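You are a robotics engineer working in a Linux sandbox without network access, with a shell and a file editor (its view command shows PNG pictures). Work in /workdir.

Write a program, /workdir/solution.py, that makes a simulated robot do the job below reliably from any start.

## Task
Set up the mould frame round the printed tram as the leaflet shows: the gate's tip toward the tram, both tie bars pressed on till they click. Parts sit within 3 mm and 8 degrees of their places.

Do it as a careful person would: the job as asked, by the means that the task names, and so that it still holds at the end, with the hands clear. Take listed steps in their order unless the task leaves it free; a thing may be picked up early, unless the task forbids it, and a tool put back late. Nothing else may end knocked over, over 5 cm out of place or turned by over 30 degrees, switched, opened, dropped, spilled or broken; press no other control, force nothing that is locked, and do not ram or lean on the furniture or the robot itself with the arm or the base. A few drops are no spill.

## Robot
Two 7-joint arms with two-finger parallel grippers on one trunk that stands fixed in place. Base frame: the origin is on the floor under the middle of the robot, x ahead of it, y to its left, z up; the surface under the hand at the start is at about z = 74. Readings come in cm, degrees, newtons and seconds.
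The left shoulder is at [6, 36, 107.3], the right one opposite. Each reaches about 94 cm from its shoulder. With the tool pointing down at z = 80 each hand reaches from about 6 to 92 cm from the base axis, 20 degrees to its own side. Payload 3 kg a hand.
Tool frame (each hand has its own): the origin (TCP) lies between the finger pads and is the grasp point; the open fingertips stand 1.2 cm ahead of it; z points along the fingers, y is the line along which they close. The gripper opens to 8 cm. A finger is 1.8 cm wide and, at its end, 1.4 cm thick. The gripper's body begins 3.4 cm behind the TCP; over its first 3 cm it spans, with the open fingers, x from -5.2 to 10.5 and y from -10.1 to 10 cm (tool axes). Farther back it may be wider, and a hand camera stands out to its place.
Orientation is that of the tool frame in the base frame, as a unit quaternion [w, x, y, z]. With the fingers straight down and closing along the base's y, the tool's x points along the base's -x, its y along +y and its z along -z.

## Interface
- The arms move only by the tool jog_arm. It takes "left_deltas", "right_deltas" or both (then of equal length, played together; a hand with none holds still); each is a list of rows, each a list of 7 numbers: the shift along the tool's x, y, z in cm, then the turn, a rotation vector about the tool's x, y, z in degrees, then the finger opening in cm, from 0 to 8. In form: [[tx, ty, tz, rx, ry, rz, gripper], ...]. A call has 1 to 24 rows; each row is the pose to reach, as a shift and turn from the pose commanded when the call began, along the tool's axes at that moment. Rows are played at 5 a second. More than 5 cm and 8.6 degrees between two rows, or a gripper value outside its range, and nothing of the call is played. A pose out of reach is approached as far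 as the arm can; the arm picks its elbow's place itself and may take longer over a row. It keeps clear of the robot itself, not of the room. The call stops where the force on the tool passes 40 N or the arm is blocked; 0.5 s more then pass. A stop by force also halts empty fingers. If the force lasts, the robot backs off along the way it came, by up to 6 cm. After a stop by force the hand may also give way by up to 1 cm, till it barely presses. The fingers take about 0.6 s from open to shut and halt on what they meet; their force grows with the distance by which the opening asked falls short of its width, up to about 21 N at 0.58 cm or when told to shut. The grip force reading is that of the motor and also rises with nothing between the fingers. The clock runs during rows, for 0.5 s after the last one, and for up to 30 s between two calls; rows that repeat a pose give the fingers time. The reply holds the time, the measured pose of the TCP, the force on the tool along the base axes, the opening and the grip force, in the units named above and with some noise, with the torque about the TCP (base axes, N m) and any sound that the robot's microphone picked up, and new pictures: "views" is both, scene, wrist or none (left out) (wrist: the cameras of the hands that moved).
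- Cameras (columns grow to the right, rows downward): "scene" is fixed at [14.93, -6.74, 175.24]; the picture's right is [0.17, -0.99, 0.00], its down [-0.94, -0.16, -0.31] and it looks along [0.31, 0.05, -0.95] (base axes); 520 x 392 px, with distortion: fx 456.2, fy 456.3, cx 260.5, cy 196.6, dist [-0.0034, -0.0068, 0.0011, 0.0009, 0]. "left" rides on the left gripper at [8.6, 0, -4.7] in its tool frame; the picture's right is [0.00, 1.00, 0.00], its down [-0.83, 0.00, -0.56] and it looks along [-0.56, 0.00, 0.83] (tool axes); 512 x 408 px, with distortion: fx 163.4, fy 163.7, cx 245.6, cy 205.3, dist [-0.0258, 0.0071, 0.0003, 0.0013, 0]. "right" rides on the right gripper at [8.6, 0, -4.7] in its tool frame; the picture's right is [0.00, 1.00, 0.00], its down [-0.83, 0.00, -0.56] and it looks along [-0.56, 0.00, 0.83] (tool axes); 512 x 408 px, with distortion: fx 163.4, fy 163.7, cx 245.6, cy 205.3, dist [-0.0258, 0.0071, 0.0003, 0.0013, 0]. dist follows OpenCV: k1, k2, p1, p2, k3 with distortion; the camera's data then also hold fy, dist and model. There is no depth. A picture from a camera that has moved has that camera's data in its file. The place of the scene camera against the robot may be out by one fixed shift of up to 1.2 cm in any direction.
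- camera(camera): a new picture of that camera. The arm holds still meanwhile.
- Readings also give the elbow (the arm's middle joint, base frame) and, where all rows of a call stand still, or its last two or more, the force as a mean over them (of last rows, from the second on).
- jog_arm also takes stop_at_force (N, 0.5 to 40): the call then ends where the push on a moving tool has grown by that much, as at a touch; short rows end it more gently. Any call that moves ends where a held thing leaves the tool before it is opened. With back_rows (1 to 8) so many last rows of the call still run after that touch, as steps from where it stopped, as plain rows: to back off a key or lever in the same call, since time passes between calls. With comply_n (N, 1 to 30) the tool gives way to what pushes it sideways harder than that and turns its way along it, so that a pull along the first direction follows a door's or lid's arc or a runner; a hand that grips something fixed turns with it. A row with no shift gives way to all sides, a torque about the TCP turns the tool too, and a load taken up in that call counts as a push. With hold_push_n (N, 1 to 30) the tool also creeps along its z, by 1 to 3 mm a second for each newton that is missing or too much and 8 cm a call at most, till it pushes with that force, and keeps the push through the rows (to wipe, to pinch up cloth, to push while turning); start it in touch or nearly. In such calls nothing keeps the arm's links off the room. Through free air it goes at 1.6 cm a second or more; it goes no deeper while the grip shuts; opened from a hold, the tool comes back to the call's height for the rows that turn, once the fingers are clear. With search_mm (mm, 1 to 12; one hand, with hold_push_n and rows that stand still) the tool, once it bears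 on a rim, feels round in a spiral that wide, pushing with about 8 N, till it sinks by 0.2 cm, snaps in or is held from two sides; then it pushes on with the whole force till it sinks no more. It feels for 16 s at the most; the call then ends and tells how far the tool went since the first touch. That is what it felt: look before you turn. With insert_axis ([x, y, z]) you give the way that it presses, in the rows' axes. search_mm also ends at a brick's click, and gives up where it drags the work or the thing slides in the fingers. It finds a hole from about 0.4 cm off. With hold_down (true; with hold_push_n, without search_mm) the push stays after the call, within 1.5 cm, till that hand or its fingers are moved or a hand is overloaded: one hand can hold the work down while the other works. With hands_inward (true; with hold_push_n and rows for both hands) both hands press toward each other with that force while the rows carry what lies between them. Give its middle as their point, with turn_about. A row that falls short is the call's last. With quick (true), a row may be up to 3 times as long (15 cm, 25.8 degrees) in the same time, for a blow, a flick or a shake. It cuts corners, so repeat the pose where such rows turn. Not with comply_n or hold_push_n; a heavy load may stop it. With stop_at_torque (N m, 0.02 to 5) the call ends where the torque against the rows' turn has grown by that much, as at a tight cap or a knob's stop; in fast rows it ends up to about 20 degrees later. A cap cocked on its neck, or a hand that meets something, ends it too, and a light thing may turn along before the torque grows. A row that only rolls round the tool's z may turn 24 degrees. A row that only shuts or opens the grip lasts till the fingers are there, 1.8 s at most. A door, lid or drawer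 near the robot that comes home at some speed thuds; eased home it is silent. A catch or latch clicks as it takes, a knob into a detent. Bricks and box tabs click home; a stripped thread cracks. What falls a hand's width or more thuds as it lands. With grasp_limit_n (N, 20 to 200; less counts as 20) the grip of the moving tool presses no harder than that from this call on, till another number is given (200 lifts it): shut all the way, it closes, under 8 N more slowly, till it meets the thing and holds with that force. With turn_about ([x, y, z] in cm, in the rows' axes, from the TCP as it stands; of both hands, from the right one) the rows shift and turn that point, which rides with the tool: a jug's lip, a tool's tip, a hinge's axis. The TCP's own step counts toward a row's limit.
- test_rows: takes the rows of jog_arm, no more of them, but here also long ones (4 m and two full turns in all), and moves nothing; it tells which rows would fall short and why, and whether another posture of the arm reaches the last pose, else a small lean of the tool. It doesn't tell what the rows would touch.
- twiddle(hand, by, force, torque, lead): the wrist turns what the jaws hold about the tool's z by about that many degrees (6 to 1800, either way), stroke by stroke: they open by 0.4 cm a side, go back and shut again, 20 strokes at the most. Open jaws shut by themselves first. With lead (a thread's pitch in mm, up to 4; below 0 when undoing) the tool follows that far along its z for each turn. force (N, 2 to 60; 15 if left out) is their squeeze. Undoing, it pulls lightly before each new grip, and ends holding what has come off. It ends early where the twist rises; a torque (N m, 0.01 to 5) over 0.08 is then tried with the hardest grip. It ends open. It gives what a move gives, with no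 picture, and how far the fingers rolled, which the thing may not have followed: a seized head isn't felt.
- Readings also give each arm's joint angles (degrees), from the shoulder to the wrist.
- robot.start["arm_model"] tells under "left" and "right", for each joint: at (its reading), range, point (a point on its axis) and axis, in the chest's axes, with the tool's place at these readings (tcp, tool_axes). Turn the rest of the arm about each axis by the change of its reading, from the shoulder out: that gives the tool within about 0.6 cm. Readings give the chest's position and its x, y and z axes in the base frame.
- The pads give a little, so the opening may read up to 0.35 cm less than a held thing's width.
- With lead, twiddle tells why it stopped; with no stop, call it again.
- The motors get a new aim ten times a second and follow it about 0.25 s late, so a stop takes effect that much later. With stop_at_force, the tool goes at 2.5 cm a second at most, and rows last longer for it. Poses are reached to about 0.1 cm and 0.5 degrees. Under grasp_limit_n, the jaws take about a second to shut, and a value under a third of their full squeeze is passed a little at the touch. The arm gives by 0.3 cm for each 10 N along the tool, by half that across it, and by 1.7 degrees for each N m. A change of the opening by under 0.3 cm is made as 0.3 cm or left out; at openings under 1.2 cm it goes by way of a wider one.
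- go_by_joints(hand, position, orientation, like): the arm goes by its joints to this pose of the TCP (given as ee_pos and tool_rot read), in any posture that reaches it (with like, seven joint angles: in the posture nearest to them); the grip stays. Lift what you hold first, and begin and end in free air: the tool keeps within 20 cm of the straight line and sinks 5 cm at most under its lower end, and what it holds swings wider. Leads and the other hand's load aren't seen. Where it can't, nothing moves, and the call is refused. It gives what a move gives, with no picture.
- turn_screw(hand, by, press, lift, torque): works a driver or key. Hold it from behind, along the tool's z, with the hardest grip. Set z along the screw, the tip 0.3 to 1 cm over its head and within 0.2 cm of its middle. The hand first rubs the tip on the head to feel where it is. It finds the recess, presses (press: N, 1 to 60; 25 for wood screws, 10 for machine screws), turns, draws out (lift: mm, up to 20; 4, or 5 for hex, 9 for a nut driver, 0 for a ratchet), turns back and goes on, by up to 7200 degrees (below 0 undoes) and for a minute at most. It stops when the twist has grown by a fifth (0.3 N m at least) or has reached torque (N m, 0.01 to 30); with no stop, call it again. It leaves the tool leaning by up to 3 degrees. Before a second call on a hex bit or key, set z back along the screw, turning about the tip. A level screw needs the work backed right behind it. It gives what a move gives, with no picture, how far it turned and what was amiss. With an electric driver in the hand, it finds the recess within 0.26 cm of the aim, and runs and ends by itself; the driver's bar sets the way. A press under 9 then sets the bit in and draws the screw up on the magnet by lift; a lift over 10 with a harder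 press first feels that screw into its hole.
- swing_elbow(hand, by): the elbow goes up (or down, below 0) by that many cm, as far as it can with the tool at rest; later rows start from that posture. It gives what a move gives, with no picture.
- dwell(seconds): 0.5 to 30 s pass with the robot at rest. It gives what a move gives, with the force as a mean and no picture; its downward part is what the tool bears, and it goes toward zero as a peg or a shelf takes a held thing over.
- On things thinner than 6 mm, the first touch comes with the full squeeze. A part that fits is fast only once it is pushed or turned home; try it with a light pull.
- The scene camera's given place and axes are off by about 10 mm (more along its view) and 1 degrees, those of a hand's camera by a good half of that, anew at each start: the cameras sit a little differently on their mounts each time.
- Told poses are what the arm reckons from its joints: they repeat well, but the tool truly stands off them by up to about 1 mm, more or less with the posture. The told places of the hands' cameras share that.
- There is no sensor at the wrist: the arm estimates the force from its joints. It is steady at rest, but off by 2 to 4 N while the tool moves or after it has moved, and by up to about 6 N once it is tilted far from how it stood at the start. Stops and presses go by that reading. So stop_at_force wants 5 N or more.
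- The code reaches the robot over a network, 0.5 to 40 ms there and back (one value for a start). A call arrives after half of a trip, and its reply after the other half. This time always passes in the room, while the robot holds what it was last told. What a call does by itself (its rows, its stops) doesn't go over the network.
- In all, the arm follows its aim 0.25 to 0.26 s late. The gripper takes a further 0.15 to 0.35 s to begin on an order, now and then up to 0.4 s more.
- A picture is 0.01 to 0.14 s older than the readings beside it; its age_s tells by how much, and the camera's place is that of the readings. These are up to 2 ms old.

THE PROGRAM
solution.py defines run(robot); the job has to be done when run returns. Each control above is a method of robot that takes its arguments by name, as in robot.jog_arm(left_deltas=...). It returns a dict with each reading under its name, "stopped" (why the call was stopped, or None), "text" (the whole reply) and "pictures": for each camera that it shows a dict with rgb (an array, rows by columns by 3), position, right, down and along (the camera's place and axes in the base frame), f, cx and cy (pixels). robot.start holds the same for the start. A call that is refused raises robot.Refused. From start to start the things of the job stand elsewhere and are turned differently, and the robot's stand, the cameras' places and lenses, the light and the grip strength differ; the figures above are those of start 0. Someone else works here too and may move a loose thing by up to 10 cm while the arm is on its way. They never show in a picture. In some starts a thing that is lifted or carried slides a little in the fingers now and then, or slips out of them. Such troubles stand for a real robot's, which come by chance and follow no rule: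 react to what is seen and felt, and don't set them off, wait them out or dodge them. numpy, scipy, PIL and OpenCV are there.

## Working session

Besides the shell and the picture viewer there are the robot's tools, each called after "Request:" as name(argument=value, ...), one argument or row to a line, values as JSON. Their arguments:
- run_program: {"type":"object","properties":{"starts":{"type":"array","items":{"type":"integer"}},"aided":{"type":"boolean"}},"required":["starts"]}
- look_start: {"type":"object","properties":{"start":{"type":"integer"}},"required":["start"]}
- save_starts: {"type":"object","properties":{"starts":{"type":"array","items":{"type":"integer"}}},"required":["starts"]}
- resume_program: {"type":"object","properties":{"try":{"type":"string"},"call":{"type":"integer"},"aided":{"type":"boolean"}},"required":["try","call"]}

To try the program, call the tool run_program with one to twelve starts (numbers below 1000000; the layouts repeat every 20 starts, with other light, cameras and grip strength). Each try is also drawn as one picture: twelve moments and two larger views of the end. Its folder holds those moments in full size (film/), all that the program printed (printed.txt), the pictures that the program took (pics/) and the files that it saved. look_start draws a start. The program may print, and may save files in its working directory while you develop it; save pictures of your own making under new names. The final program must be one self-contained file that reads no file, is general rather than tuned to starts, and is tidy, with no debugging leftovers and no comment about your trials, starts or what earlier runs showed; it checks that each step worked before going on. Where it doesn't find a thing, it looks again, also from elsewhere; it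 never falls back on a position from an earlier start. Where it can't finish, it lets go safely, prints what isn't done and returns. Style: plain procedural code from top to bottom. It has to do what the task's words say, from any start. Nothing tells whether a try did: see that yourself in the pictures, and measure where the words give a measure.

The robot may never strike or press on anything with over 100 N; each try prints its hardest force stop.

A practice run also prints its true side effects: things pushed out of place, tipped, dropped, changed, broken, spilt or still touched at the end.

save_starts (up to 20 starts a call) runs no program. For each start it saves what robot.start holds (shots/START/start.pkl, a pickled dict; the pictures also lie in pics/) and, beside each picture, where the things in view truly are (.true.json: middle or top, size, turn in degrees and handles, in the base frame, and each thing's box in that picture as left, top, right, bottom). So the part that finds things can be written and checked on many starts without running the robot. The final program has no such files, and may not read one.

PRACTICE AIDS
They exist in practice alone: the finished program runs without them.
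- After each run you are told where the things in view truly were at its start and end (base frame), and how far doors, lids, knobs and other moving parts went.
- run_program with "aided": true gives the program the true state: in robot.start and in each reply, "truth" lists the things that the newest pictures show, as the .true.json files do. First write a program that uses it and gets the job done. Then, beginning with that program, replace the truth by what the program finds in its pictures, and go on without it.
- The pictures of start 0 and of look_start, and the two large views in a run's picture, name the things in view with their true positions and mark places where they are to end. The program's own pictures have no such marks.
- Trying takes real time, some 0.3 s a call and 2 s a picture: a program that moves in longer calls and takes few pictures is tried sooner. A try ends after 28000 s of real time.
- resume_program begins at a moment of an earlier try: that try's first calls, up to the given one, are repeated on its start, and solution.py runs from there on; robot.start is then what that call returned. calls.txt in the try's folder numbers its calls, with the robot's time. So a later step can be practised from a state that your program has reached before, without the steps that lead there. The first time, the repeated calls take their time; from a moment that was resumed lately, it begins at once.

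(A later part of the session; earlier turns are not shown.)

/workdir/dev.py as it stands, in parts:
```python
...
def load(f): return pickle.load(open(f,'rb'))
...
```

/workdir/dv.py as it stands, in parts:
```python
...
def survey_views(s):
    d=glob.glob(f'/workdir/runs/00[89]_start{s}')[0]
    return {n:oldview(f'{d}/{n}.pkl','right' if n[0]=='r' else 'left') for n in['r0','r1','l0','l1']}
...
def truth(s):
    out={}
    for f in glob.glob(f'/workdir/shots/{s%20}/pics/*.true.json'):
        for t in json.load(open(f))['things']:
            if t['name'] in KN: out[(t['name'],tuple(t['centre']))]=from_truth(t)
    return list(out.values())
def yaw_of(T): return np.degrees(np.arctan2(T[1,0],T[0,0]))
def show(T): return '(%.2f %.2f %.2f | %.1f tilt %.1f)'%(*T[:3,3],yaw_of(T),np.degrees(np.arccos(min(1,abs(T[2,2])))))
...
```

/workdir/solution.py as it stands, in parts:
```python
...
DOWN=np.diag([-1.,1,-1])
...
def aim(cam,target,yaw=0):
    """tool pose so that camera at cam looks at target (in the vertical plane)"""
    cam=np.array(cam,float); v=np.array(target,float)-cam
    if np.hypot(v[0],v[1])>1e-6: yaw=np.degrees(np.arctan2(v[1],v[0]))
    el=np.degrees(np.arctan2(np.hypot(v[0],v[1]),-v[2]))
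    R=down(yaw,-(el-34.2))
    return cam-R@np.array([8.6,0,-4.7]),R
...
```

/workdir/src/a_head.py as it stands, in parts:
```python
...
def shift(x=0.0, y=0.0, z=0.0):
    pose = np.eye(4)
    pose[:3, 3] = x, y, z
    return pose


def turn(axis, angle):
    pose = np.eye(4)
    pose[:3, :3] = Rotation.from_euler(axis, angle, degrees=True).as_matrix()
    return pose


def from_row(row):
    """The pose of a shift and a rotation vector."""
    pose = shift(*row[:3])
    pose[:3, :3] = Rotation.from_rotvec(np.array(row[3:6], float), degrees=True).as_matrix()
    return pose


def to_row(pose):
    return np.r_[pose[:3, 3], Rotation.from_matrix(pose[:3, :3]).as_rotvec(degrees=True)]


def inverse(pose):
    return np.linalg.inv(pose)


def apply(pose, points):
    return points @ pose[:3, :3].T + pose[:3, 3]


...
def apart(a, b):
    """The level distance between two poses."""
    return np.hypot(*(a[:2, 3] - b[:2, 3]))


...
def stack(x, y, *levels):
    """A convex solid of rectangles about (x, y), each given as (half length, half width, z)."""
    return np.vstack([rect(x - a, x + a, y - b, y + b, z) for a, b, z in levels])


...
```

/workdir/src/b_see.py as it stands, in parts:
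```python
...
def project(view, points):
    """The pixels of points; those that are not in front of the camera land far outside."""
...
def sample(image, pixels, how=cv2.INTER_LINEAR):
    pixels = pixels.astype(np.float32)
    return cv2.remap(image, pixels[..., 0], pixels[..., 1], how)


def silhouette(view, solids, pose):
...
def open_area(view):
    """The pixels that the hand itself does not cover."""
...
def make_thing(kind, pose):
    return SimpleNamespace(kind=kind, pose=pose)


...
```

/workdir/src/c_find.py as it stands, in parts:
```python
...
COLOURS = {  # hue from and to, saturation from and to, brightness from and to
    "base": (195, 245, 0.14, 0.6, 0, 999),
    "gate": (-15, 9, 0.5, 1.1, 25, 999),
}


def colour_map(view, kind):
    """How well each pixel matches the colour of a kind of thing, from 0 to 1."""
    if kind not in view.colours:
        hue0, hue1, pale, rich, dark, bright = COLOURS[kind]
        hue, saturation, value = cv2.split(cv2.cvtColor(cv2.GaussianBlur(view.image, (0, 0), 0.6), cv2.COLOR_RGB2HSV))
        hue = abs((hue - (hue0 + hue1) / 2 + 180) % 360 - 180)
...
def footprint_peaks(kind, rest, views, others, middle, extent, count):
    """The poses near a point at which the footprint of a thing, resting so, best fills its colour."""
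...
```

```bash
cd /workdir && cat > t2.py <<'EOF'
from dv import *
cal={}; st={}
for s in range(20):
    job.mount={h:np.eye(4) for h in SIDE}
    V=survey_views(s); t=time.time()
    P=footprint_peaks('base',np.eye(4),list(V.values()),[],(58,0),40,5)
    out=[]
    for h in SIDE:
        vs=[v for v in V.values() if v.hand==h]; res=[]
        for T in P:
          for f in (0,180):
            job.mount[h]=np.eye(4)
            T2,sc=fit(make_thing('base',T@turn('z',f)),vs,[],[1,1,0,0,0,5],[8,6,4,3,2,1.5,1.5],mount_spread=[.5]*3+[.6]*3)
            res.append((sc,T2,job.mount[h]))
        sc,T2,job.mount[h]=max(res,key=lambda r:r[0]); out.append(f'{show(T2)} {np.array([r[0] for r in res])}')
        cal[s,h]=(T2,job.mount[h])
    print(s,out[0],out[1][:50],round(time.time()-t,1))
    tr=truth(s); base=make_thing('base',T2)
    for v in V.values():
        v.area=open_area(v); hsv=cv2.cvtColor(cv2.GaussianBlur(v.image,(0,0),0.6),cv2.COLOR_RGB2HSV)
        for t in tr+[base]:
            if apart(t.pose,v.told)>25: continue
            T,sc=fit(t,[v],[o for o in tr+[base] if o is not t],[.5,.5,0,0,0,1],[4,3,2,1.5])
            if sc<0.5: continue
            m=silhouette(v,SHAPES[t.kind].solids,T)&(v.area>0)
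            for o in tr+[base]:
                if o is not t and not(o.kind=='block' and 'wall' in t.kind): m&=~silhouette(v,SHAPES[o.kind].solids,o.pose)
            m=cv2.erode(m.astype(np.uint8),np.ones((3,3)))>0
            if m.sum()>4: st.setdefault(t.kind,[]).append(hsv[m])
        g=np.stack(np.meshgrid(np.arange(-15,15),np.arange(-25,25),[0]),-1)[:,:,0]+[T2[0,3],T2[1,3],74]
        uv=project(v,g); st.setdefault('mat',[]).append(sample(hsv,uv)[sample(v.area,uv,0)>0])
pickle.dump(cal,open('cal20.pkl','wb'))
for k,L in st.items():
    for a in L: a[:,0]=(a[:,0]+40)%360-40
    M=np.array([np.median(a,0) for a in L]); A=np.vstack(L)
    print(k,len(L),'medians',np.percentile(M,[0,5,50,95,100],axis=0).T.round(2).tolist(),'\n     pixels',np.percentile(A,[2,10,90,98],axis=0).T.round(2).tolist())
EOF
python t2.py | sed 's/\(\.[0-9][0-9]\)[0-9]*/\1/g'
```

```text
0 (52.96 0.46 74.00 | -89.8 tilt 0.0) [0.44 0.43 0.76 0.8  0.29 0.37 0.11 0.12] (52.64 0.02 74.00 | -89.9 tilt 0.0) [0.24 0.24 0.7 1.8
1 (53.16 9.92 74.00 | -89.9 tilt 0.0) [0.79 0.83 0.23 0.27 0.23 0.22 0.26 0.28 0.27 0.28] (52.31 10.25 74.00 | -90.0 tilt 0.0) [0.75 0.79 0. 2.0
2 (62.92 -4.76 74.00 | -89.8 tilt 0.0) [0.71 0.75 0.4  0.41 0.35 0.34 0.26 0.25 0.2  0.19] (62.68 -5.06 74.00 | -89.9 tilt 0.0) [0.78 0.81 0. 2.9
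3 (56.62 -0.12 74.00 | -90.2 tilt 0.0) [0.39 0.39 0.76 0.81 0.45 0.45 0.4  0.4  0.17 0.15] (57.65 0.03 74.00 | -90.1 tilt 0.0) [0.16 0.16 0.7 2.3
4 (47.97 5.33 74.00 | -89.8 tilt 0.0) [0.83 0.86 0.83 0.86 0.45 0.45 0.43 0.42 0.   0.  ] (48.13 5.76 74.00 | -90.1 tilt 0.0) [0.7  0.74 0.7 2.1
5 (53.09 4.98 74.00 | -90.0 tilt 0.0) [0.8  0.85 0.42 0.41 0.42 0.42 0.17 0.18 0.33 0.28] (52.80 4.75 74.00 | -90.0 tilt 0.0) [0.75 0.79 0.2 2.1
6 (48.53 -0.65 74.00 | -89.8 tilt 0.0) [0.52 0.52 0.78 0.82 0.4  0.4  0.17 0.18] (47.93 -0.39 74.00 | -89.8 tilt 0.0) [0.21 0.21 0. 1.8
7 (47.40 -5.08 74.00 | -89.6 tilt 0.0) [0.78 0.83 0.   0.   0.22 0.24 0.21 0.25 0.17 0.15] (47.43 -5.12 74.00 | -89.9 tilt 0.0) [0.71 0.75 0. 2.3
8 (47.90 -0.49 74.00 | -90.0 tilt 0.0) [0.79 0.83 0.55 0.55 0.4  0.4  0.22 0.22 0.07 0.07] (47.94 0.14 74.00 | -89.9 tilt 0.0) [0.78 0.83 0.1 2.3
9 (52.82 4.95 74.00 | -89.9 tilt 0.0) [0.81 0.85 0.32 0.31 0.28 0.31 0.34 0.34 0.28 0.28] (53.92 4.74 74.00 | -90.0 tilt 0.0) [0.8  0.84 0.2 2.0
10 (52.48 -5.14 74.00 | -89.7 tilt 0.0) [0.74 0.78 0.36 0.37 0.29 0.3 ] (52.28 -5.30 74.00 | -89.9 tilt 0.0) [0.79 0.83 0. 1.5
11 (57.40 -0.45 74.00 | -90.2 tilt 0.0) [0.36 0.31 0.77 0.81 0.46 0.45 0.3  0.37 0.24 0.22] (57.78 -0.24 74.00 | -90.1 tilt 0.0) [0.18 0.18 0. 2.5
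12 (47.91 4.80 74.00 | -90.0 tilt 0.0) [0.78 0.82 0.28 0.26 0.28 0.26 0.29 0.28 0.   0.  ] (47.56 4.76 74.00 | -90.3 tilt 0.0) [0.63 0.67 0.1 2.1
13 (57.63 0.10 74.00 | -89.9 tilt 0.0) [0.44 0.44 0.81 0.85 0.39 0.39 0.21 0.22 0.16 0.16] (57.72 0.39 74.00 | -89.9 tilt 0.0) [0.14 0.13 0.6 2.5
14 (53.50 9.73 74.00 | -89.9 tilt 0.0) [0.82 0.86 0.3  0.33 0.27 0.29 0.34 0.35 0.34 0.34] (52.68 9.85 74.00 | -89.9 tilt 0.0) [0.79 0.83 0.1 2.0
15 (57.81 -0.03 74.00 | -90.2 tilt 0.0) [0.34 0.35 0.84 0.88 0.31 0.33 0.27 0.26 0.38 0.38] (58.33 -0.03 74.00 | -89.9 tilt 0.0) [0.2  0.2  0. 2.4
16 (52.46 4.72 74.00 | -90.1 tilt 0.0) [0.73 0.77 0.33 0.35 0.4  0.4  0.29 0.29 0.23 0.22] (52.97 5.04 74.00 | -90.0 tilt 0.0) [0.64 0.68 0.1 1.9
17 (54.16 -4.81 74.00 | -89.4 tilt 0.0) [0.74 0.81 0.28 0.26 0.36 0.35] (52.72 -4.57 74.00 | -90.2 tilt 0.0) [0.76 0.8  0. 1.5
18 (57.74 -0.41 74.00 | -90.3 tilt 0.0) [0.34 0.34 0.63 0.68 0.63 0.68 0.64 0.68 0.33 0.32] (58.07 0.03 74.00 | -90.0 tilt 0.0) [0.15 0.14 0.6 2.8
19 (52.19 5.26 74.00 | -90.0 tilt 0.0) [0.8  0.84 0.41 0.36 0.39 0.34 0.28 0.28 0.2  0.19] (52.55 5.27 74.00 | -90.1 tilt 0.0) [0.75 0.79 0.1 2.0
cone 98 medians [[43.5, 44.63, 45.72, 46.97, 47.51], [0.6, 0.63, 0.68, 0.71, 0.74], [72.72, 86.97, 121.52, 153.48, 159.09]] 
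     pixels [[43.27, 44.32, 46.97, 47.58], [0.54, 0.6, 0.76, 0.8], [61.82, 78.4, 163.39, 184.2]]
tie bar 67 medians [[32.81, 117.36, 215.44, 222.15, 224.21], [0.02, 0.03, 0.06, 0.09, 0.11], [32.55, 35.96, 44.61, 56.79, 60.38]] 
     pixels [[20.13, 47.34, 235.67, 263.71], [0.01, 0.02, 0.1, 0.15], [20.5, 33.13, 55.57, 62.07]]
base 47 medians [[207.63, 209.39, 213.49, 216.97, 217.4], [0.16, 0.18, 0.21, 0.25, 0.26], [54.13, 55.53, 65.25, 99.83, 106.37]] 
     pixels [[26.48, 186.18, 218.5, 236.34], [0.01, 0.04, 0.25, 0.28], [31.57, 48.4, 106.49, 148.35]]
mat 80 medians [[39.25, 42.1, 44.08, 46.46, 50.96], [0.11, 0.13, 0.16, 0.18, 0.19], [100.93, 103.66, 115.63, 125.15, 138.61]] 
     pixels [[17.69, 33.67, 213.85, 220.39], [0.04, 0.1, 0.4, 0.64], [43.93, 62.69, 142.21, 152.71]]
bed 27 medians [[16.8, 16.99, 18.0, 18.59, 18.81], [0.58, 0.59, 0.62, 0.65, 0.65], [108.52, 112.75, 134.01, 152.6, 160.77]] 
     pixels [[15.72, 16.62, 18.81, 19.9], [0.52, 0.57, 0.66, 0.71], [67.95, 95.92, 153.71, 162.4]]
tram 40 medians [[152.6, 153.19, 156.44, 161.59, 161.66], [0.37, 0.37, 0.38, 0.39, 0.41], [86.48, 88.11, 99.69, 123.43, 128.97]] 
     pixels [[124.16, 148.36, 160.74, 162.88], [0.14, 0.31, 0.41, 0.45], [42.57, 59.23, 123.94, 134.8]]
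gate 28 medians [[0.75, 1.2, 2.65, 3.7, 3.84], [0.63, 0.64, 0.67, 0.7, 0.72], [91.48, 108.41, 129.23, 153.33, 160.14]] 
     pixels [[0.24, 0.99, 4.81, 7.9], [0.53, 0.6, 0.71, 0.76], [61.45, 84.98, 155.56, 162.25]]
long wall 64 medians [[32.35, 33.21, 214.61, 216.95, 219.13], [0.12, 0.15, 0.3, 0.49, 0.52], [90.38, 93.38, 101.51, 107.97, 120.63]] 
     pixels [[-4.63, 28.32, 224.95, 268.5], [0.03, 0.08, 0.49, 0.54], [78.49, 85.94, 115.92, 128.87]]
short wall 64 medians [[21.96, 26.94, 213.82, 219.41, 221.35], [0.09, 0.1, 0.21, 0.43, 0.46], [83.09, 89.61, 99.36, 123.32, 134.78]] 
     pixels [[-20.67, 13.67, 234.22, 293.37], [0.03, 0.06, 0.42, 0.47], [75.3, 82.58, 117.34, 139.5]]
block 34 medians [[32.07, 32.34, 33.28, 34.98, 35.48], [0.38, 0.39, 0.42, 0.45, 0.46], [103.96, 110.42, 126.77, 136.03, 142.28]] 
     pixels [[28.87, 31.51, 35.14, 215.96], [0.1, 0.31, 0.45, 0.47], [77.78, 101.6, 140.71, 147.24]]
```

```bash
cd /workdir/src && python - <<'EOF'
s=open('c_find.py').read()
s=s.replace('''    "base": (195, 245, 0.14, 0.6, 0, 999),
    "gate": (-15, 9, 0.5, 1.1, 25, 999),
''','''    "base": (195, 245, 0.14, 0.6, 0, 999),
    "block": (25, 40, 0.28, 0.58, 40, 999),
    "long wall": (190, 255, 0.15, 0.8, 50, 999),
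    "short wall": (190, 255, 0.15, 0.8, 50, 999),
    "bed": (11, 26, 0.42, 1.1, 25, 999),
    "tram": (138, 180, 0.2, 0.62, 25, 999),
    "gate": (-15, 10.5, 0.42, 1.1, 25, 999),
    "cone": (37, 58, 0.45, 1.1, 35, 999),
    "tie bar": (-360, 360, -1, 0.3, -99, 76),
''')
s+='''def colour_match(thing, views, others):
    """How much more of its colour lies within the outline of a thing than round it."""
    inside, outside = [], []
    for view in views:
        area = view.area > 0
        for other in others:
            area &= ~silhouette(view, SHAPES[other.kind].solids, other.pose)
        outline = silhouette(view, SHAPES[thing.kind].solids, thing.pose).astype(np.uint8)
        ring = cv2.dilate(outline, np.ones((11, 11), np.uint8)) > cv2.dilate(outline, np.ones((5, 5), np.uint8))
        inside.append(colour_map(view, thing.kind)[area & (outline > 0)])
        outside.append(colour_map(view, thing.kind)[area & ring])
    inside, outside = np.concatenate(inside), np.concatenate(outside)
    return inside.mean() - outside.mean() if min(len(inside), len(outside)) > 12 else 0.0


def spun(thing, angle):
    """The pose of a thing when it is turned on the spot."""
    shape = SHAPES[thing.kind]
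    middle = shift(*apply(thing.pose, shape.skin.mean(0)))
    return middle @ turn("z", angle) @ inverse(middle) @ thing.pose


def best_fit(kind, pose, views, others):
    """Fits a thing from a rough pose, trying the ways round that look alike. Returns it with a score."""
    results = []
    for angle in {"bed": (0, 180), "gate": range(0, 360, 60)}.get(kind, (0,)):
        thing = make_thing(kind, spun(make_thing(kind, pose), angle))
        thing.pose, _ = fit(thing, views, others, (1, 1, 0, 0, 0, 15), (5, 4, 3, 2))
        thing.pose, support = fit(thing, views, others, (0.3, 0.3, 0.1, 0.5, 0.5, 5), (2, 1.5))
        thing.colour, thing.support = colour_match(thing, views, others), support
        thing.score = thing.colour * support
        results.append(thing)
    return max(results, key=lambda thing: thing.score)


def overlap(a, b):
    """Whether two things claim the same room."""
    shape = SHAPES[b.kind]
    local = apply(inverse(b.pose) @ a.pose, SHAPES[a.kind].skin)
    return np.mean(np.all((local > shape.low - 0.2) & (local < shape.high + 0.2), axis=1)) > 0.3


def find(kind, views, others, middle, extent, count):
    """The things of a kind that the views show near a point, best first."""
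    found = [best_fit(kind, pose, views, others)
             for pose in footprint_peaks(kind, np.eye(4), views, others, middle, extent, count + 4)]
    kept = []
    for thing in sorted(found, key=lambda thing: -thing.score):
        if not any(overlap(thing, other) for other in kept):
            kept.append(thing)
    return kept


'''
open('c_find.py','w').write(s)
EOF
cd /workdir && cat > t3.py <<'EOF'
from dv import *
cal=pickle.load(open('cal20.pkl','rb'))
for s in map(int,sys.argv[1:]):
    job.mount={h:cal[s,h][1] for h in SIDE}
    V=list(survey_views(s).values()); t=time.time()
    known=[make_thing('base',cal[s,'right'][0])]; tr=truth(s); line=''
    for kind,n in [('block',1),('bed',1),('tram',1),('gate',1),('cone',3),('tie bar',2)]:
        F=find(kind,V,known,(58,0),42,n)
        def err(f):
            c=[x for x in tr if x.kind==kind]
            if not c: return 'n/a'
            x=min(c,key=lambda x:apart(x.pose,f.pose)); a=(yaw_of(x.pose)-yaw_of(f.pose)); m={'bed':360,'gate':360,'cone':1e-9}.get(kind,180)
            return '%.1f/%.0f'%(apart(x.pose,f.pose),abs((a+m/2)%m-m/2))
        line+=f' {kind}:'+' '.join('[%.2f %.2f %s]'%(f.colour,f.support,err(f)) for f in F[:n])+' '.join(' (%.2f %.2f)'%(f.colour,f.support) for f in F[n:n+1])
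        known+=F[:n]
        if kind=='block': known+=[x for x in tr if 'wall' in x.kind]
    print(s,line,round(time.time()-t,1),flush=True)
EOF
export OMP_NUM_THREADS=1 OPENBLAS_NUM_THREADS=1; python t3.py 0 1 2 3 4 5 6 7 8 9 > o1.txt & python t3.py 10 11 12 13 14 15 16 17 18 19 > o2.txt; wait; cat o1.txt o2.txt
```

```text
0  block:[0.60 0.64 0.3/0] (0.50 0.68) bed:[0.89 0.62 0.1/1] tram:[0.76 0.74 0.6/2] gate:[0.73 0.79 0.5/0] cone:[0.67 0.66 0.2/0] [0.68 0.64 0.1/0] [0.59 0.71 0.4/0] tie bar:[0.91 0.87 0.6/0] [0.89 0.84 0.3/1] (0.43 0.48) 4.0
1  block:[0.59 0.64 0.4/0] (0.42 0.62) bed:[0.81 0.56 0.4/0] tram:[0.66 0.64 0.4/0] (0.30 0.47) gate:[0.69 0.64 0.5/0] cone:[0.53 0.70 0.4/0] [0.35 0.59 0.5/0] [0.36 0.53 0.6/0] tie bar:[0.73 0.64 0.5/0] [0.70 0.64 0.3/0] (0.36 0.57) 3.9
2  block:[0.29 0.27 n/a] bed:[0.88 0.74 0.2/0] tram:[0.71 0.81 0.1/0] gate:[0.77 0.76 0.2/1] cone:[0.74 0.82 0.2/0] [0.73 0.81 0.1/0] [0.58 0.75 0.3/0] (0.16 0.39) tie bar:[0.88 0.90 0.3/1] [0.80 0.80 0.4/1] (0.29 0.35) 3.6
3  block:[0.63 0.58 1.0/1] (0.33 0.39) bed:[0.85 0.70 0.0/0] tram:[0.57 0.54 0.1/2] gate:[0.64 0.47 1.3/179] cone:[0.48 0.75 1.0/0] [0.35 0.53 0.1/0] [0.33 0.51 0.1/0] (0.09 0.50) tie bar:[0.88 0.84 1.1/0] [0.75 0.63 1.1/0] (0.34 0.43) 4.5
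4  block:[0.59 0.56 0.7/0] bed:[0.92 0.84 0.6/0] tram:[0.83 0.65 0.9/1] gate:[0.86 0.90 0.6/1] (0.12 0.34) cone:[0.67 0.78 0.5/0] [0.69 0.65 0.9/0] [0.45 0.89 0.7/0] tie bar:[0.90 0.64 0.3/0] [0.67 0.55 0.4/1] (0.36 0.50) 4.2
5  block:[0.70 0.73 0.1/0] (0.42 0.58) bed:[0.94 0.69 0.4/1] tram:[0.91 0.90 0.2/1] gate:[0.84 0.74 0.2/4] cone:[0.77 0.98 0.2/0] [0.78 0.73 0.2/0] [0.73 0.77 0.4/0] tie bar:[0.84 0.91 0.2/0] [0.90 0.73 0.1/0] (0.40 0.33) 4.1
6  block:[0.60 0.65 1.0/0] bed:[0.92 0.75 0.2/0] tram:[0.81 0.71 0.4/1] gate:[0.68 0.61 0.4/0] cone:[0.71 0.67 0.4/0] [0.65 0.70 0.3/0] [0.63 0.68 1.0/0] tie bar:[0.81 0.60 0.5/0] [0.83 0.58 0.3/0] (0.25 0.53) 4.3
7  block:[0.59 0.63 0.3/0] bed:[0.93 0.89 0.4/0] tram:[0.87 0.90 0.4/1] (0.11 0.28) gate:[0.83 0.85 0.4/0] cone:[0.85 0.99 0.4/0] [0.81 0.95 0.4/0] [0.78 0.96 0.4/0] tie bar:[0.92 0.93 0.3/0] [0.84 0.92 0.5/0] (0.43 0.43) 4.2
8  block:[0.51 0.44 0.7/1] bed:[0.91 0.77 0.1/0] tram:[0.85 0.76 0.2/0] gate:[0.81 0.78 0.4/1] (0.10 0.50) cone:[0.61 0.81 0.2/0] [0.62 0.66 0.2/0] [0.62 0.60 0.2/0] tie bar:[0.94 0.96 0.6/0] [0.88 0.89 0.2/0] (0.38 0.42) 4.3
9  block:[0.46 0.51 62.6/89] bed:[0.82 0.60 1.2/0] tram:[0.72 0.81 1.2/0] gate:[0.68 0.65 1.1/4] cone:[0.34 0.58 1.2/0] [0.34 0.56 1.2/0] [0.27 0.42 1.2/0] tie bar:[0.68 0.77 0.2/0] [0.47 0.52 0.1/0] (0.36 0.55) 4.1
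10  block:[0.65 0.74 0.5/0] (0.54 0.30) bed:[0.91 0.80 0.4/1] tram:[0.88 0.81 0.6/1] gate:[0.88 0.95 0.6/0] (0.11 0.46) cone:[0.71 1.00 0.5/0] [0.75 0.86 0.4/0] [0.77 0.76 0.5/0] tie bar:[0.91 0.89 0.6/0] [0.73 0.61 0.7/1] (0.35 0.45) 4.6
11  block:[0.48 0.55 1.5/0] (0.34 0.30) bed:[0.91 0.73 0.5/2] tram:[0.77 0.64 0.2/0] gate:[0.72 0.68 0.3/0] cone:[0.75 0.72 0.6/0] [0.68 0.69 0.6/0] [0.65 0.68 0.6/0] (0.12 0.38) tie bar:[0.84 0.79 0.4/0] [0.80 0.79 0.6/0] (0.38 0.49) 4.4
12  block:[0.67 0.66 n/a] bed:[0.95 0.67 0.3/0] tram:[0.77 0.76 0.3/0] gate:[0.80 0.73 0.1/1] cone:[0.73 0.76 0.2/0] [0.65 0.68 0.5/0] [0.59 0.68 0.5/0] tie bar:[0.90 0.88 0.2/0] [0.91 0.84 0.3/0] (0.29 0.37) 4.4
13  block:[0.59 0.69 0.2/0] (0.34 0.40) bed:[0.88 0.83 0.6/1] tram:[0.86 0.87 0.3/1] (0.19 0.30) gate:[0.82 0.78 0.2/0] cone:[0.77 0.81 0.3/0] [0.64 0.92 0.5/0] [0.64 0.84 0.4/0] (0.09 0.38) tie bar:[0.91 0.84 0.3/1] [0.86 0.83 0.2/0] (0.19 0.37) 3.9
14  block:[0.57 0.41 1.8/0] (0.38 0.58) bed:[0.84 0.63 0.3/0] tram:[0.78 0.75 0.7/0] gate:[0.61 0.61 0.1/1] (0.14 0.50) cone:[0.50 0.77 0.8/0] [0.56 0.69 0.1/0] [0.45 0.54 0.2/0] tie bar:[0.77 0.53 0.3/8] [0.72 0.55 0.7/0] (0.35 0.61) 5.0
15  block:[0.57 0.66 0.2/0] (0.13 0.35) bed:[0.90 0.72 0.6/0] (0.20 0.43) tram:[0.74 0.63 0.1/1] gate:[0.76 0.67 0.1/1] cone:[0.68 0.75 0.5/0] [0.63 0.68 0.6/0] [0.62 0.69 0.2/0] (0.18 0.48) tie bar:[0.74 0.72 0.1/0] [0.72 0.63 0.1/0] (0.22 0.19) 4.0
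16  block:[0.63 0.66 55.3/72] (0.62 0.64) bed:[0.88 0.60 0.1/0] tram:[0.79 0.52 0.2/0] gate:[0.71 0.64 0.4/4] cone:[0.59 0.64 0.6/0] [0.53 0.68 0.4/0] [0.55 0.61 0.2/0] tie bar:[0.87 0.84 0.2/0] [0.77 0.55 0.4/0] (0.41 0.33) 4.3
17  block:[0.34 0.53 29.7/88] bed:[0.74 0.55 0.4/0] tram:[0.54 0.54 0.5/0] gate:[0.60 0.66 0.6/0] cone:[0.80 0.98 0.5/0] [0.67 0.94 0.5/0] [0.50 0.74 0.5/0] tie bar:[0.77 0.85 1.3/0] [0.84 0.74 1.2/1] (0.44 0.39) 4.0
18  block:[0.62 0.56 0.2/0] (0.37 0.35) bed:[0.89 0.53 0.3/0] tram:[0.75 0.81 0.3/1] gate:[0.64 0.69 0.2/0] cone:[0.65 0.68 0.4/0] [0.63 0.61 0.4/0] [0.62 0.53 0.2/0] (0.11 0.33) tie bar:[0.94 0.73 0.2/1] [0.84 0.56 0.3/0] (0.32 0.17) 3.8
19  block:[0.58 0.65 0.4/1] (0.50 0.63) bed:[0.92 0.70 0.4/0] tram:[0.77 0.77 0.5/1] gate:[0.82 0.64 0.6/0] (0.14 0.34) cone:[0.74 0.75 0.7/0] [0.66 0.83 0.6/0] [0.71 0.69 0.6/0] tie bar:[0.89 0.83 0.5/0] [0.81 0.82 0.6/1] (0.43 0.26) 5.0
```

```bash
cd /workdir/src && cat > e_move.py <<'EOF'
# ---------------------------------------------------------------- moving

def reading(hand, name):
    return np.array(job.reply[f"{hand}_{name}"], float)


def tool_pose(hand):
    pose = shift(*reading(hand, "ee_pos"))
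    pose[:3, :3] = Rotation.from_quat(np.roll(reading(hand, "tool_rot"), -1)).as_matrix()
    return pose


def take_view(hand):
    picture = job.robot.camera(camera=hand)["pictures"][hand]
    view = make_view(hand, picture, tool_pose(hand), float(reading(hand, "grip_width")))
    view.area = open_area(view)
    return view


def shoulder(hand):
    return np.array(job.robot.start["chest position"]) + job.robot.start["arm_model"][hand]["point"][1]


def heading(hand, pose):
    """The tool's turn about the vertical, and how far that is from the middle of the wrist's range."""
    x, y, _ = pose[:3, 3] - shoulder(hand)
    middle = np.degrees(np.arctan2(y, x)) - 45 * SIDE[hand]
    _, _, sine, cosine = Rotation.from_matrix((pose @ DOWN)[:3, :3]).as_quat()
    roll = (2 * np.degrees(np.arctan2(sine, cosine)) - middle + 180) % 360 - 180
    return middle + roll, roll


def spare_reach(hand, pose):
    """How much farther the arm could stretch from this pose of the tool."""
    axis = pose[:3, 2]
    arm = pose[:3, 3] - 20.7 * axis - shoulder(hand)
    return 71.9 - np.hypot(arm @ axis, np.linalg.norm(np.cross(arm, axis)) - 8.8)


def path(hand, start, goal, stride=4.0):
    """Poses on a straight line, turning the way round that the wrist can."""
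    yaws = [heading(hand, pose)[0] for pose in (start, goal)]
    if gap(start, goal)[1] < 20:
        yaws[1] = yaws[0] + (yaws[1] - yaws[0] + 180) % 360 - 180
    leans = [to_row(turn("z", -yaw) @ pose @ DOWN)[3:] for yaw, pose in zip(yaws, (start, goal))]
    angle = abs(yaws[1] - yaws[0]) + np.linalg.norm(leans[1] - leans[0])
    count = int(max(gap(start, goal)[0] / stride, angle / 8)) + 1
    ends = [np.r_[pose[:3, 3], yaw, lean] for pose, yaw, lean in zip((start, goal), yaws, leans)]
    return [shift(*step[:3]) @ turn("z", step[3]) @ from_row([0, 0, 0, *step[4:]]) @ DOWN
            for step in np.linspace(*ends, count + 1)[1:]]


def jog(hand, poses, **options):
    """Plays poses as rows. Returns why the arm stopped short, or None."""
    for first in range(0, len(poses), 20):
        batch = poses[first:first + 20]
        rows = [[*map(float, to_row(inverse(job.aim[hand]) @ pose)), float(job.opening[hand])] for pose in batch]
        job.reply = job.robot.jog_arm(**{f"{hand}_deltas": rows}, **options)
        job.aim[hand] = tool_pose(hand) if job.reply["stopped"] else batch[-1]
        if job.reply["stopped"]:
            return job.reply["stopped"]
    return None


def move(hand, goal, stride=4.0, **options):
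    """Moves straight through free air. Returns whether the tool arrived."""
    for _ in range(3):
        if jog(hand, path(hand, job.aim[hand], goal, stride) + [goal], **options):
            return False
        miss = to_row(inverse(goal) @ tool_pose(hand))
        if np.linalg.norm(miss[:3]) < 0.2 and np.linalg.norm(miss[3:]) < 1.0:
            job.aim[hand] = goal @ from_row(0.2 * miss)
            return True
        job.aim[hand] = tool_pose(hand)
    return False


def set_opening(hand, opening):
    job.opening[hand] = opening
    jog(hand, [job.aim[hand]] * 3)
    return float(reading(hand, "grip_width"))


def above(x, y, height, yaw=0.0):
    """The tool pointing down at a height over the table."""
    return shift(x, y, TABLE + height) @ turn("z", yaw) @ DOWN


def park(hand):
    rise(hand, 22)
    move(hand, above(36, 48 * SIDE[hand], 30))


def rise(hand, height):
    lift = TABLE + height - job.aim[hand][2, 3]
    return lift < 0.5 or move(hand, shift(z=lift) @ job.aim[hand])


EOF
cat > g_survey.py <<'EOF'
# ---------------------------------------------------------------- the survey

def sweep(hand):
    """Pictures from high up over this hand's half of the table."""
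    inner = {"left": 8, "right": -2}[hand]
    stations = [(44, inner + 12 * SIDE[hand], 28)]
    stations += [(54 + 6 * (i % 2), inner + (24 - 6 * i) * SIDE[hand], 30) for i in range(5)]
    return [take_view(hand) for station in stations if move(hand, above(*station))]


def find_base(views):
    """Finds the base and, roughly, how the camera of these views sits on its hand."""
    hand, results = views[0].hand, []
    for pose in footprint_peaks("base", np.eye(4), views, [], (58, 0), 40, 6):
        for angle in (0, 180):
            job.mount[hand] = np.eye(4)
            base = make_thing("base", pose @ turn("z", angle))
            base.pose, support = fit(base, views, [], (1, 1, 0, 0, 0, 5), (8, 6, 4, 3, 2, 1.5), None, (0.5,) * 6)
            arrow = apply(base.pose, np.array([[[9.25, 0, PLATE]]]))
            red = max(sample(colour_map(view, "gate"), project(view, arrow))[0, 0] for view in views)
            results.append((support + 0.1 * red, base, job.mount[hand]))
    score, base, job.mount[hand] = max(results, key=lambda result: result[0], default=(0, None, np.eye(4)))
    return base if score > 0.55 else None


def calibrate(hand, base, high_views):
    """Looks at the base from several sides to learn how the camera truly sits on the hand."""
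    views = []
    sides = [base.pose @ turn("z", angle) @ DOWN for angle in (0, 90, 180, 270)]
    for side in sorted(sides, key=lambda pose: heading(hand, pose)[1] * -SIDE[hand]):
        for back, height in ((0, 11.5), (6, 15)):
            pose = shift(z=height) @ side @ shift(-back)
            if abs(heading(hand, pose)[1]) < 150 and spare_reach(hand, pose) > 1 and move(hand, pose):
                views.append(take_view(hand))
    for reaches in ((12, 10, 8, 6, 4, 3), (3, 2, 2, 1.5, 1.5)):
        base.pose, support = fit(base, views + high_views[::2], [], (1, 1, 0, 0, 0, 2), reaches, None, (0.7,) * 6)
        for view in views + high_views:
            view.area = open_area(view)
    return support


EOF
cat > y_run.py <<'EOF'
def run(robot):
    job.robot, job.reply = robot, robot.start
    job.aim = {hand: tool_pose(hand) for hand in SIDE}
    job.opening = {hand: 8.0 for hand in SIDE}
    job.mount = {hand: np.eye(4) for hand in SIDE}
    job.base = {}
    park("left")
    views = {}
    for hand in ("right", "left"):
        views[hand] = sweep(hand)
        base = find_base(views[hand])
        support = calibrate(hand, base, views[hand])
        job.base[hand] = base.pose
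        print(hand, support, to_row(base.pose).round(2), to_row(job.mount[hand]).round(2))
        park(hand)
EOF
cat > z_dev.py <<'EOF'


# ======== development hooks (not part of the final program)
import pickle as _pk, time as _tm
np.set_printoptions(suppress=True, linewidth=200, precision=2)
_n = [0]
def _show(T): return '(%.2f %.2f %.2f|%.1f t%.1f)' % (*T[:3, 3], np.degrees(np.arctan2(T[1, 0], T[0, 0])), np.degrees(np.arccos(min(1, abs(T[2, 2])))))
_make_view = make_view
def make_view(hand, picture, tool, opening):
    v = _make_view(hand, picture, tool, opening)
    v.n = _n[0]; _n[0] += 1
    p = {k: x for k, x in picture.items() if k != 'rgb'}
    p['png'] = cv2.imencode('.png', picture['rgb'])[1]
    _pk.dump((hand, p, tool, opening, dict(job.mount)), open('view%03d.pkl' % v.n, 'wb'))
    return v
_run = run
def run(robot):
    try:
        _run(robot)
    finally:
        _pk.dump({k: x for k, x in vars(job).items() if k in ('mount', 'base')}, open('job.pkl', 'wb'))
EOF
cd /workdir && cat > mk.sh <<'EOF'
#!/bin/sh
# mk.sh dev | final
cd /workdir
if [ "$1" = final ]; then cat src/[a-y]_*.py > solution.py; else cat src/[a-z]_*.py > solution.py; fi
python -c "import ast;ast.parse(open('solution.py').read())" && wc -l solution.py
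EOF
chmod +x mk.sh && ./mk.sh dev
```

```text
632 solution.py
```

Request:
run_program(
  starts=[2,4,11,18],
)

```text
start 2: the program ran to its end; ended at 69 s after 55 calls; force stops 0; side effects: none; picture: runs/010_start2/film.png
truly, at the start (base frame, cm): parting bed middle [76.3, -19.9, 75.1], turned -87.0 degrees; printed tram middle [65.3, -21.3, 75.1], turned 10.0 degrees; pouring gate middle [44.5, -23.1, 74.9], turned 34.0 degrees; locating cone middle [48.8, -3.3, 74.8], turned -118.0 degrees; locating cone middle [52.6, 4.1, 74.8], turned -6.0 degrees; locating cone middle [72.7, 3.8, 74.8], turned -101.0 degrees; long mould wall middle [62.5, 17.2, 77.3], turned -100.0 degrees; long mould wall middle [58.0, 18.0, 77.3], turned -100.0 degrees; short mould wall middle [53.4, 18.8, 77.3], turned -100.0 degrees; short mould wall middle [48.9, 19.5, 77.3], turned -100.0 degrees; tie bar middle [86.9, 16.2, 74.6], turned -119.0 degrees; tie bar middle [71.2, 9.7, 74.6], turned 59.0 degrees; green plug middle [65.2, 35.7, 74.7], turned -90.0 degrees; dust filter middle [61.8, -40.5, 75.0], turned 90.0 degrees; green plug middle [65.2, 42.3, 74.7], turned -90.0 degrees; green lead middle [53.6, 39.0, 74.3]
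truly, at the end (base frame, cm): parting bed middle [76.3, -19.9, 75.1], turned -87.0 degrees; printed tram middle [65.3, -21.3, 75.1], turned 10.0 degrees; pouring gate middle [44.5, -23.1, 74.9], turned 34.0 degrees; locating cone middle [48.8, -3.3, 74.8], turned -118.0 degrees; locating cone middle [52.6, 4.1, 74.8], turned -6.0 degrees; locating cone middle [72.7, 3.8, 74.8], turned -101.0 degrees; long mould wall middle [62.5, 17.2, 77.3], turned -100.0 degrees; long mould wall middle [58.0, 18.0, 77.3], turned -100.0 degrees; short mould wall middle [53.4, 18.8, 77.3], turned -100.0 degrees; short mould wall middle [48.9, 19.5, 77.3], turned -100.0 degrees; tie bar middle [86.9, 16.2, 74.6], turned -119.0 degrees; tie bar middle [71.2, 9.7, 74.6], turned 59.0 degrees; filter fan middle [54.8, -47.0, 75.0], turned -78.0 degrees; green lead middle [53.6, 39.0, 74.3]; dust filter middle [61.8, -40.5, 75.0], turned 90.0 degrees; filter chassis middle [61.8, -62.0, 75.0], turned -90.0 degrees
right 0.8406178 [ 62.83  -5.    74.     0.     0.   -90.02] [ 0.13  0.13 -0.07  0.33  0.02 -0.47]
left 0.7640817 [ 62.72  -5.05  74.     0.     0.   -90.03] [-0.38  0.12 -0.49 -0.17 -0.08 -0.46]

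start 4: the program ran to its end; ended at 65 s after 55 calls; force stops 0; side effects: none; picture: runs/010_start4/film.png
truly, at the start (base frame, cm): parting bed middle [56.5, -10.7, 75.1], turned 90.0 degrees; printed tram middle [36.5, -22.2, 75.1], turned -129.0 degrees; pouring gate middle [36.9, -9.9, 74.9], turned 22.0 degrees; locating cone middle [32.2, -9.4, 74.8], turned 92.0 degrees; locating cone middle [39.9, -28.0, 74.8], turned 131.0 degrees; locating cone middle [54.7, -0.1, 74.8], turned 109.0 degrees; long mould wall middle [49.2, 29.6, 77.3], turned -59.0 degrees; long mould wall middle [45.3, 27.2, 77.3], turned -59.0 degrees; short mould wall middle [41.4, 24.8, 77.3], turned -59.0 degrees; short mould wall middle [37.4, 22.4, 77.3], turned -59.0 degrees; tie bar middle [61.4, 33.2, 74.6], turned -14.0 degrees; tie bar middle [38.4, 0.0, 74.6], turned 13.0 degrees; green plug middle [50.2, 45.7, 74.7], turned -90.0 degrees; green plug middle [50.2, 52.3, 74.7], turned -90.0 degrees; slotted block middle [43.3, 26.0, 74.9], turned -59.0 degrees; green lead middle [38.6, 49.0, 74.3]
truly, at the end (base frame, cm): parting bed middle [56.5, -10.7, 75.1], turned 90.0 degrees; printed tram middle [36.5, -22.2, 75.1], turned -129.0 degrees; pouring gate middle [36.9, -9.9, 74.9], turned 22.0 degrees; locating cone middle [32.2, -9.4, 74.8], turned 92.0 degrees; locating cone middle [39.9, -28.0, 74.8], turned 131.0 degrees; locating cone middle [54.7, -0.1, 74.8], turned 109.0 degrees; long mould wall middle [49.2, 29.6, 77.3], turned -59.0 degrees; long mould wall middle [45.3, 27.2, 77.3], turned -59.0 degrees; short mould wall middle [41.4, 24.8, 77.3], turned -59.0 degrees; short mould wall middle [37.4, 22.4, 77.3], turned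 -59.0 degrees; tie bar middle [61.4, 33.2, 74.6], turned -14.0 degrees; tie bar middle [38.4, 0.0, 74.6], turned 13.0 degrees; green lead middle [38.6, 49.0, 74.3]; filter fan middle [39.8, -37.0, 75.0], turned -78.0 degrees; filter chassis middle [46.8, -52.0, 75.0], turned -90.0 degrees; green plug middle [50.2, 45.7, 74.7], turned -90.0 degrees
right 0.81574875 [ 47.78   4.96  74.    -0.    -0.   -90.02] [-0.73 -0.14 -0.36  0.23  0.17 -0.16]
left 0.8573553 [ 47.78   5.11  74.    -0.    -0.   -90.03] [-0.03  0.9  -1.53  0.15 -0.29  0.23]

start 11: the program ran to its end; ended at 69 s after 55 calls; force stops 0; side effects: none; picture: runs/010_start11/film.png
truly, at the start (base frame, cm): parting bed middle [71.9, -3.6, 75.1], turned -78.0 degrees; printed tram middle [49.4, -0.1, 75.1], turned 144.0 degrees; pouring gate middle [47.5, -15.2, 74.9], turned 48.0 degrees; locating cone middle [55.5, -16.1, 74.8], turned -81.0 degrees; locating cone middle [60.9, -23.9, 74.8], turned 52.0 degrees; locating cone middle [45.2, -9.6, 74.8], turned 91.0 degrees; long mould wall middle [71.8, 18.7, 77.3], turned -90.0 degrees; long mould wall middle [67.2, 18.7, 77.3], turned -90.0 degrees; short mould wall middle [62.6, 18.7, 77.3], turned -90.0 degrees; short mould wall middle [58.0, 18.6, 77.3], turned -90.0 degrees; tie bar middle [65.3, 32.1, 74.6], turned 79.0 degrees; tie bar middle [47.2, 12.2, 74.6], turned 0.0 degrees; slotted block middle [64.9, 18.7, 74.9], turned -90.0 degrees; green plug middle [60.2, 40.7, 74.7], turned -90.0 degrees; dust filter middle [56.8, -35.5, 75.0], turned 90.0 degrees; green lead middle [48.6, 44.0, 74.3]
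truly, at the end (base frame, cm): parting bed middle [71.9, -3.6, 75.1], turned -78.0 degrees; printed tram middle [49.4, -0.1, 75.1], turned 144.0 degrees; pouring gate middle [47.5, -15.2, 74.9], turned 48.0 degrees; locating cone middle [55.5, -16.1, 74.8], turned -81.0 degrees; locating cone middle [60.9, -23.9, 74.8], turned 52.0 degrees; locating cone middle [45.2, -9.6, 74.8], turned 91.0 degrees; long mould wall middle [71.8, 18.7, 77.3], turned -90.0 degrees; long mould wall middle [67.2, 18.7, 77.3], turned -90.0 degrees; short mould wall middle [62.6, 18.7, 77.3], turned -90.0 degrees; short mould wall middle [58.0, 18.6, 77.3], turned -90.0 degrees; tie bar middle [65.3, 32.1, 74.6], turned 79.0 degrees; tie bar middle [47.2, 12.2, 74.6], turned 0.0 degrees; green lead middle [48.6, 44.0, 74.3]; filter fan middle [49.8, -42.0, 75.0], turned -78.0 degrees; yellow lead middle [48.6, 59.0, 74.3]; filter chassis middle [56.8, -57.0, 75.0], turned -90.0 degrees
right 0.86524606 [ 57.82   0.02  74.    -0.    -0.   -90.03] [ 0.19  0.04 -0.19  0.38 -0.25  0.12]
left 0.80061406 [ 57.91  -0.04  74.     0.    -0.   -89.98] [ 0.24  0.44  0.18 -0.37  0.59  0.25]

start 18: the program ran to its end; ended at 67 s after 55 calls; force stops 0; side effects: none; picture: runs/010_start18/film.png
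truly, at the start (base frame, cm): parting bed middle [66.5, -14.7, 75.1], turned -93.0 degrees; printed tram middle [49.4, -21.6, 75.1], turned -141.0 degrees; pouring gate middle [58.9, -27.6, 74.9], turned 52.0 degrees; locating cone middle [43.7, 0.3, 74.8], turned 91.0 degrees; locating cone middle [51.8, 12.4, 74.8], turned 64.0 degrees; locating cone middle [49.6, 1.4, 74.8], turned -176.0 degrees; long mould wall middle [69.4, 21.0, 77.3], turned -125.0 degrees; long mould wall middle [65.6, 23.6, 77.3], turned -125.0 degrees; short mould wall middle [61.8, 26.2, 77.3], turned -125.0 degrees; short mould wall middle [58.1, 28.8, 77.3], turned -125.0 degrees; tie bar middle [43.1, 10.8, 74.6], turned -37.0 degrees; tie bar middle [65.4, 8.5, 74.6], turned -153.0 degrees; green lead middle [48.6, 44.0, 74.3]; green plug middle [60.2, 40.7, 74.7], turned -90.0 degrees; slotted block middle [63.7, 24.9, 74.9], turned -125.0 degrees; green plug middle [60.2, 47.3, 74.7], turned -90.0 degrees
truly, at the end (base frame, cm): parting bed middle [66.5, -14.7, 75.1], turned -93.0 degrees; printed tram middle [49.4, -21.6, 75.1], turned -141.0 degrees; pouring gate middle [58.9, -27.6, 74.9], turned 52.0 degrees; locating cone middle [43.7, 0.3, 74.8], turned 91.0 degrees; locating cone middle [51.8, 12.4, 74.8], turned 64.0 degrees; locating cone middle [49.6, 1.4, 74.8], turned -176.0 degrees; long mould wall middle [69.4, 21.0, 77.3], turned -125.0 degrees; long mould wall middle [65.6, 23.6, 77.3], turned -125.0 degrees; short mould wall middle [61.8, 26.2, 77.3], turned -125.0 degrees; short mould wall middle [58.1, 28.8, 77.3], turned -125.0 degrees; tie bar middle [43.1, 10.8, 74.6], turned -37.0 degrees; tie bar middle [65.4, 8.5, 74.6], turned -153.0 degrees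; green lead middle [48.6, 44.0, 74.3]; filter fan middle [49.8, -42.0, 75.0], turned -78.0 degrees; yellow lead middle [48.6, 59.0, 74.3]; filter chassis middle [56.8, -57.0, 75.0], turned -90.0 degrees
right 0.7130518 [ 57.83  -0.02  74.    -0.    -0.   -89.96] [-0.16 -0.33 -0.24 -0.37  0.21 -0.  ]
left 0.7494513 [ 57.74   0.06  74.     0.    -0.   -90.03] [ 0.25 -0.22 -0.28 -0.77  0.85  0.4 ]
```

```bash
ls /workdir/runs | tail -5
```

```text
009_start19
010_start11
010_start18
010_start2
010_start4
```

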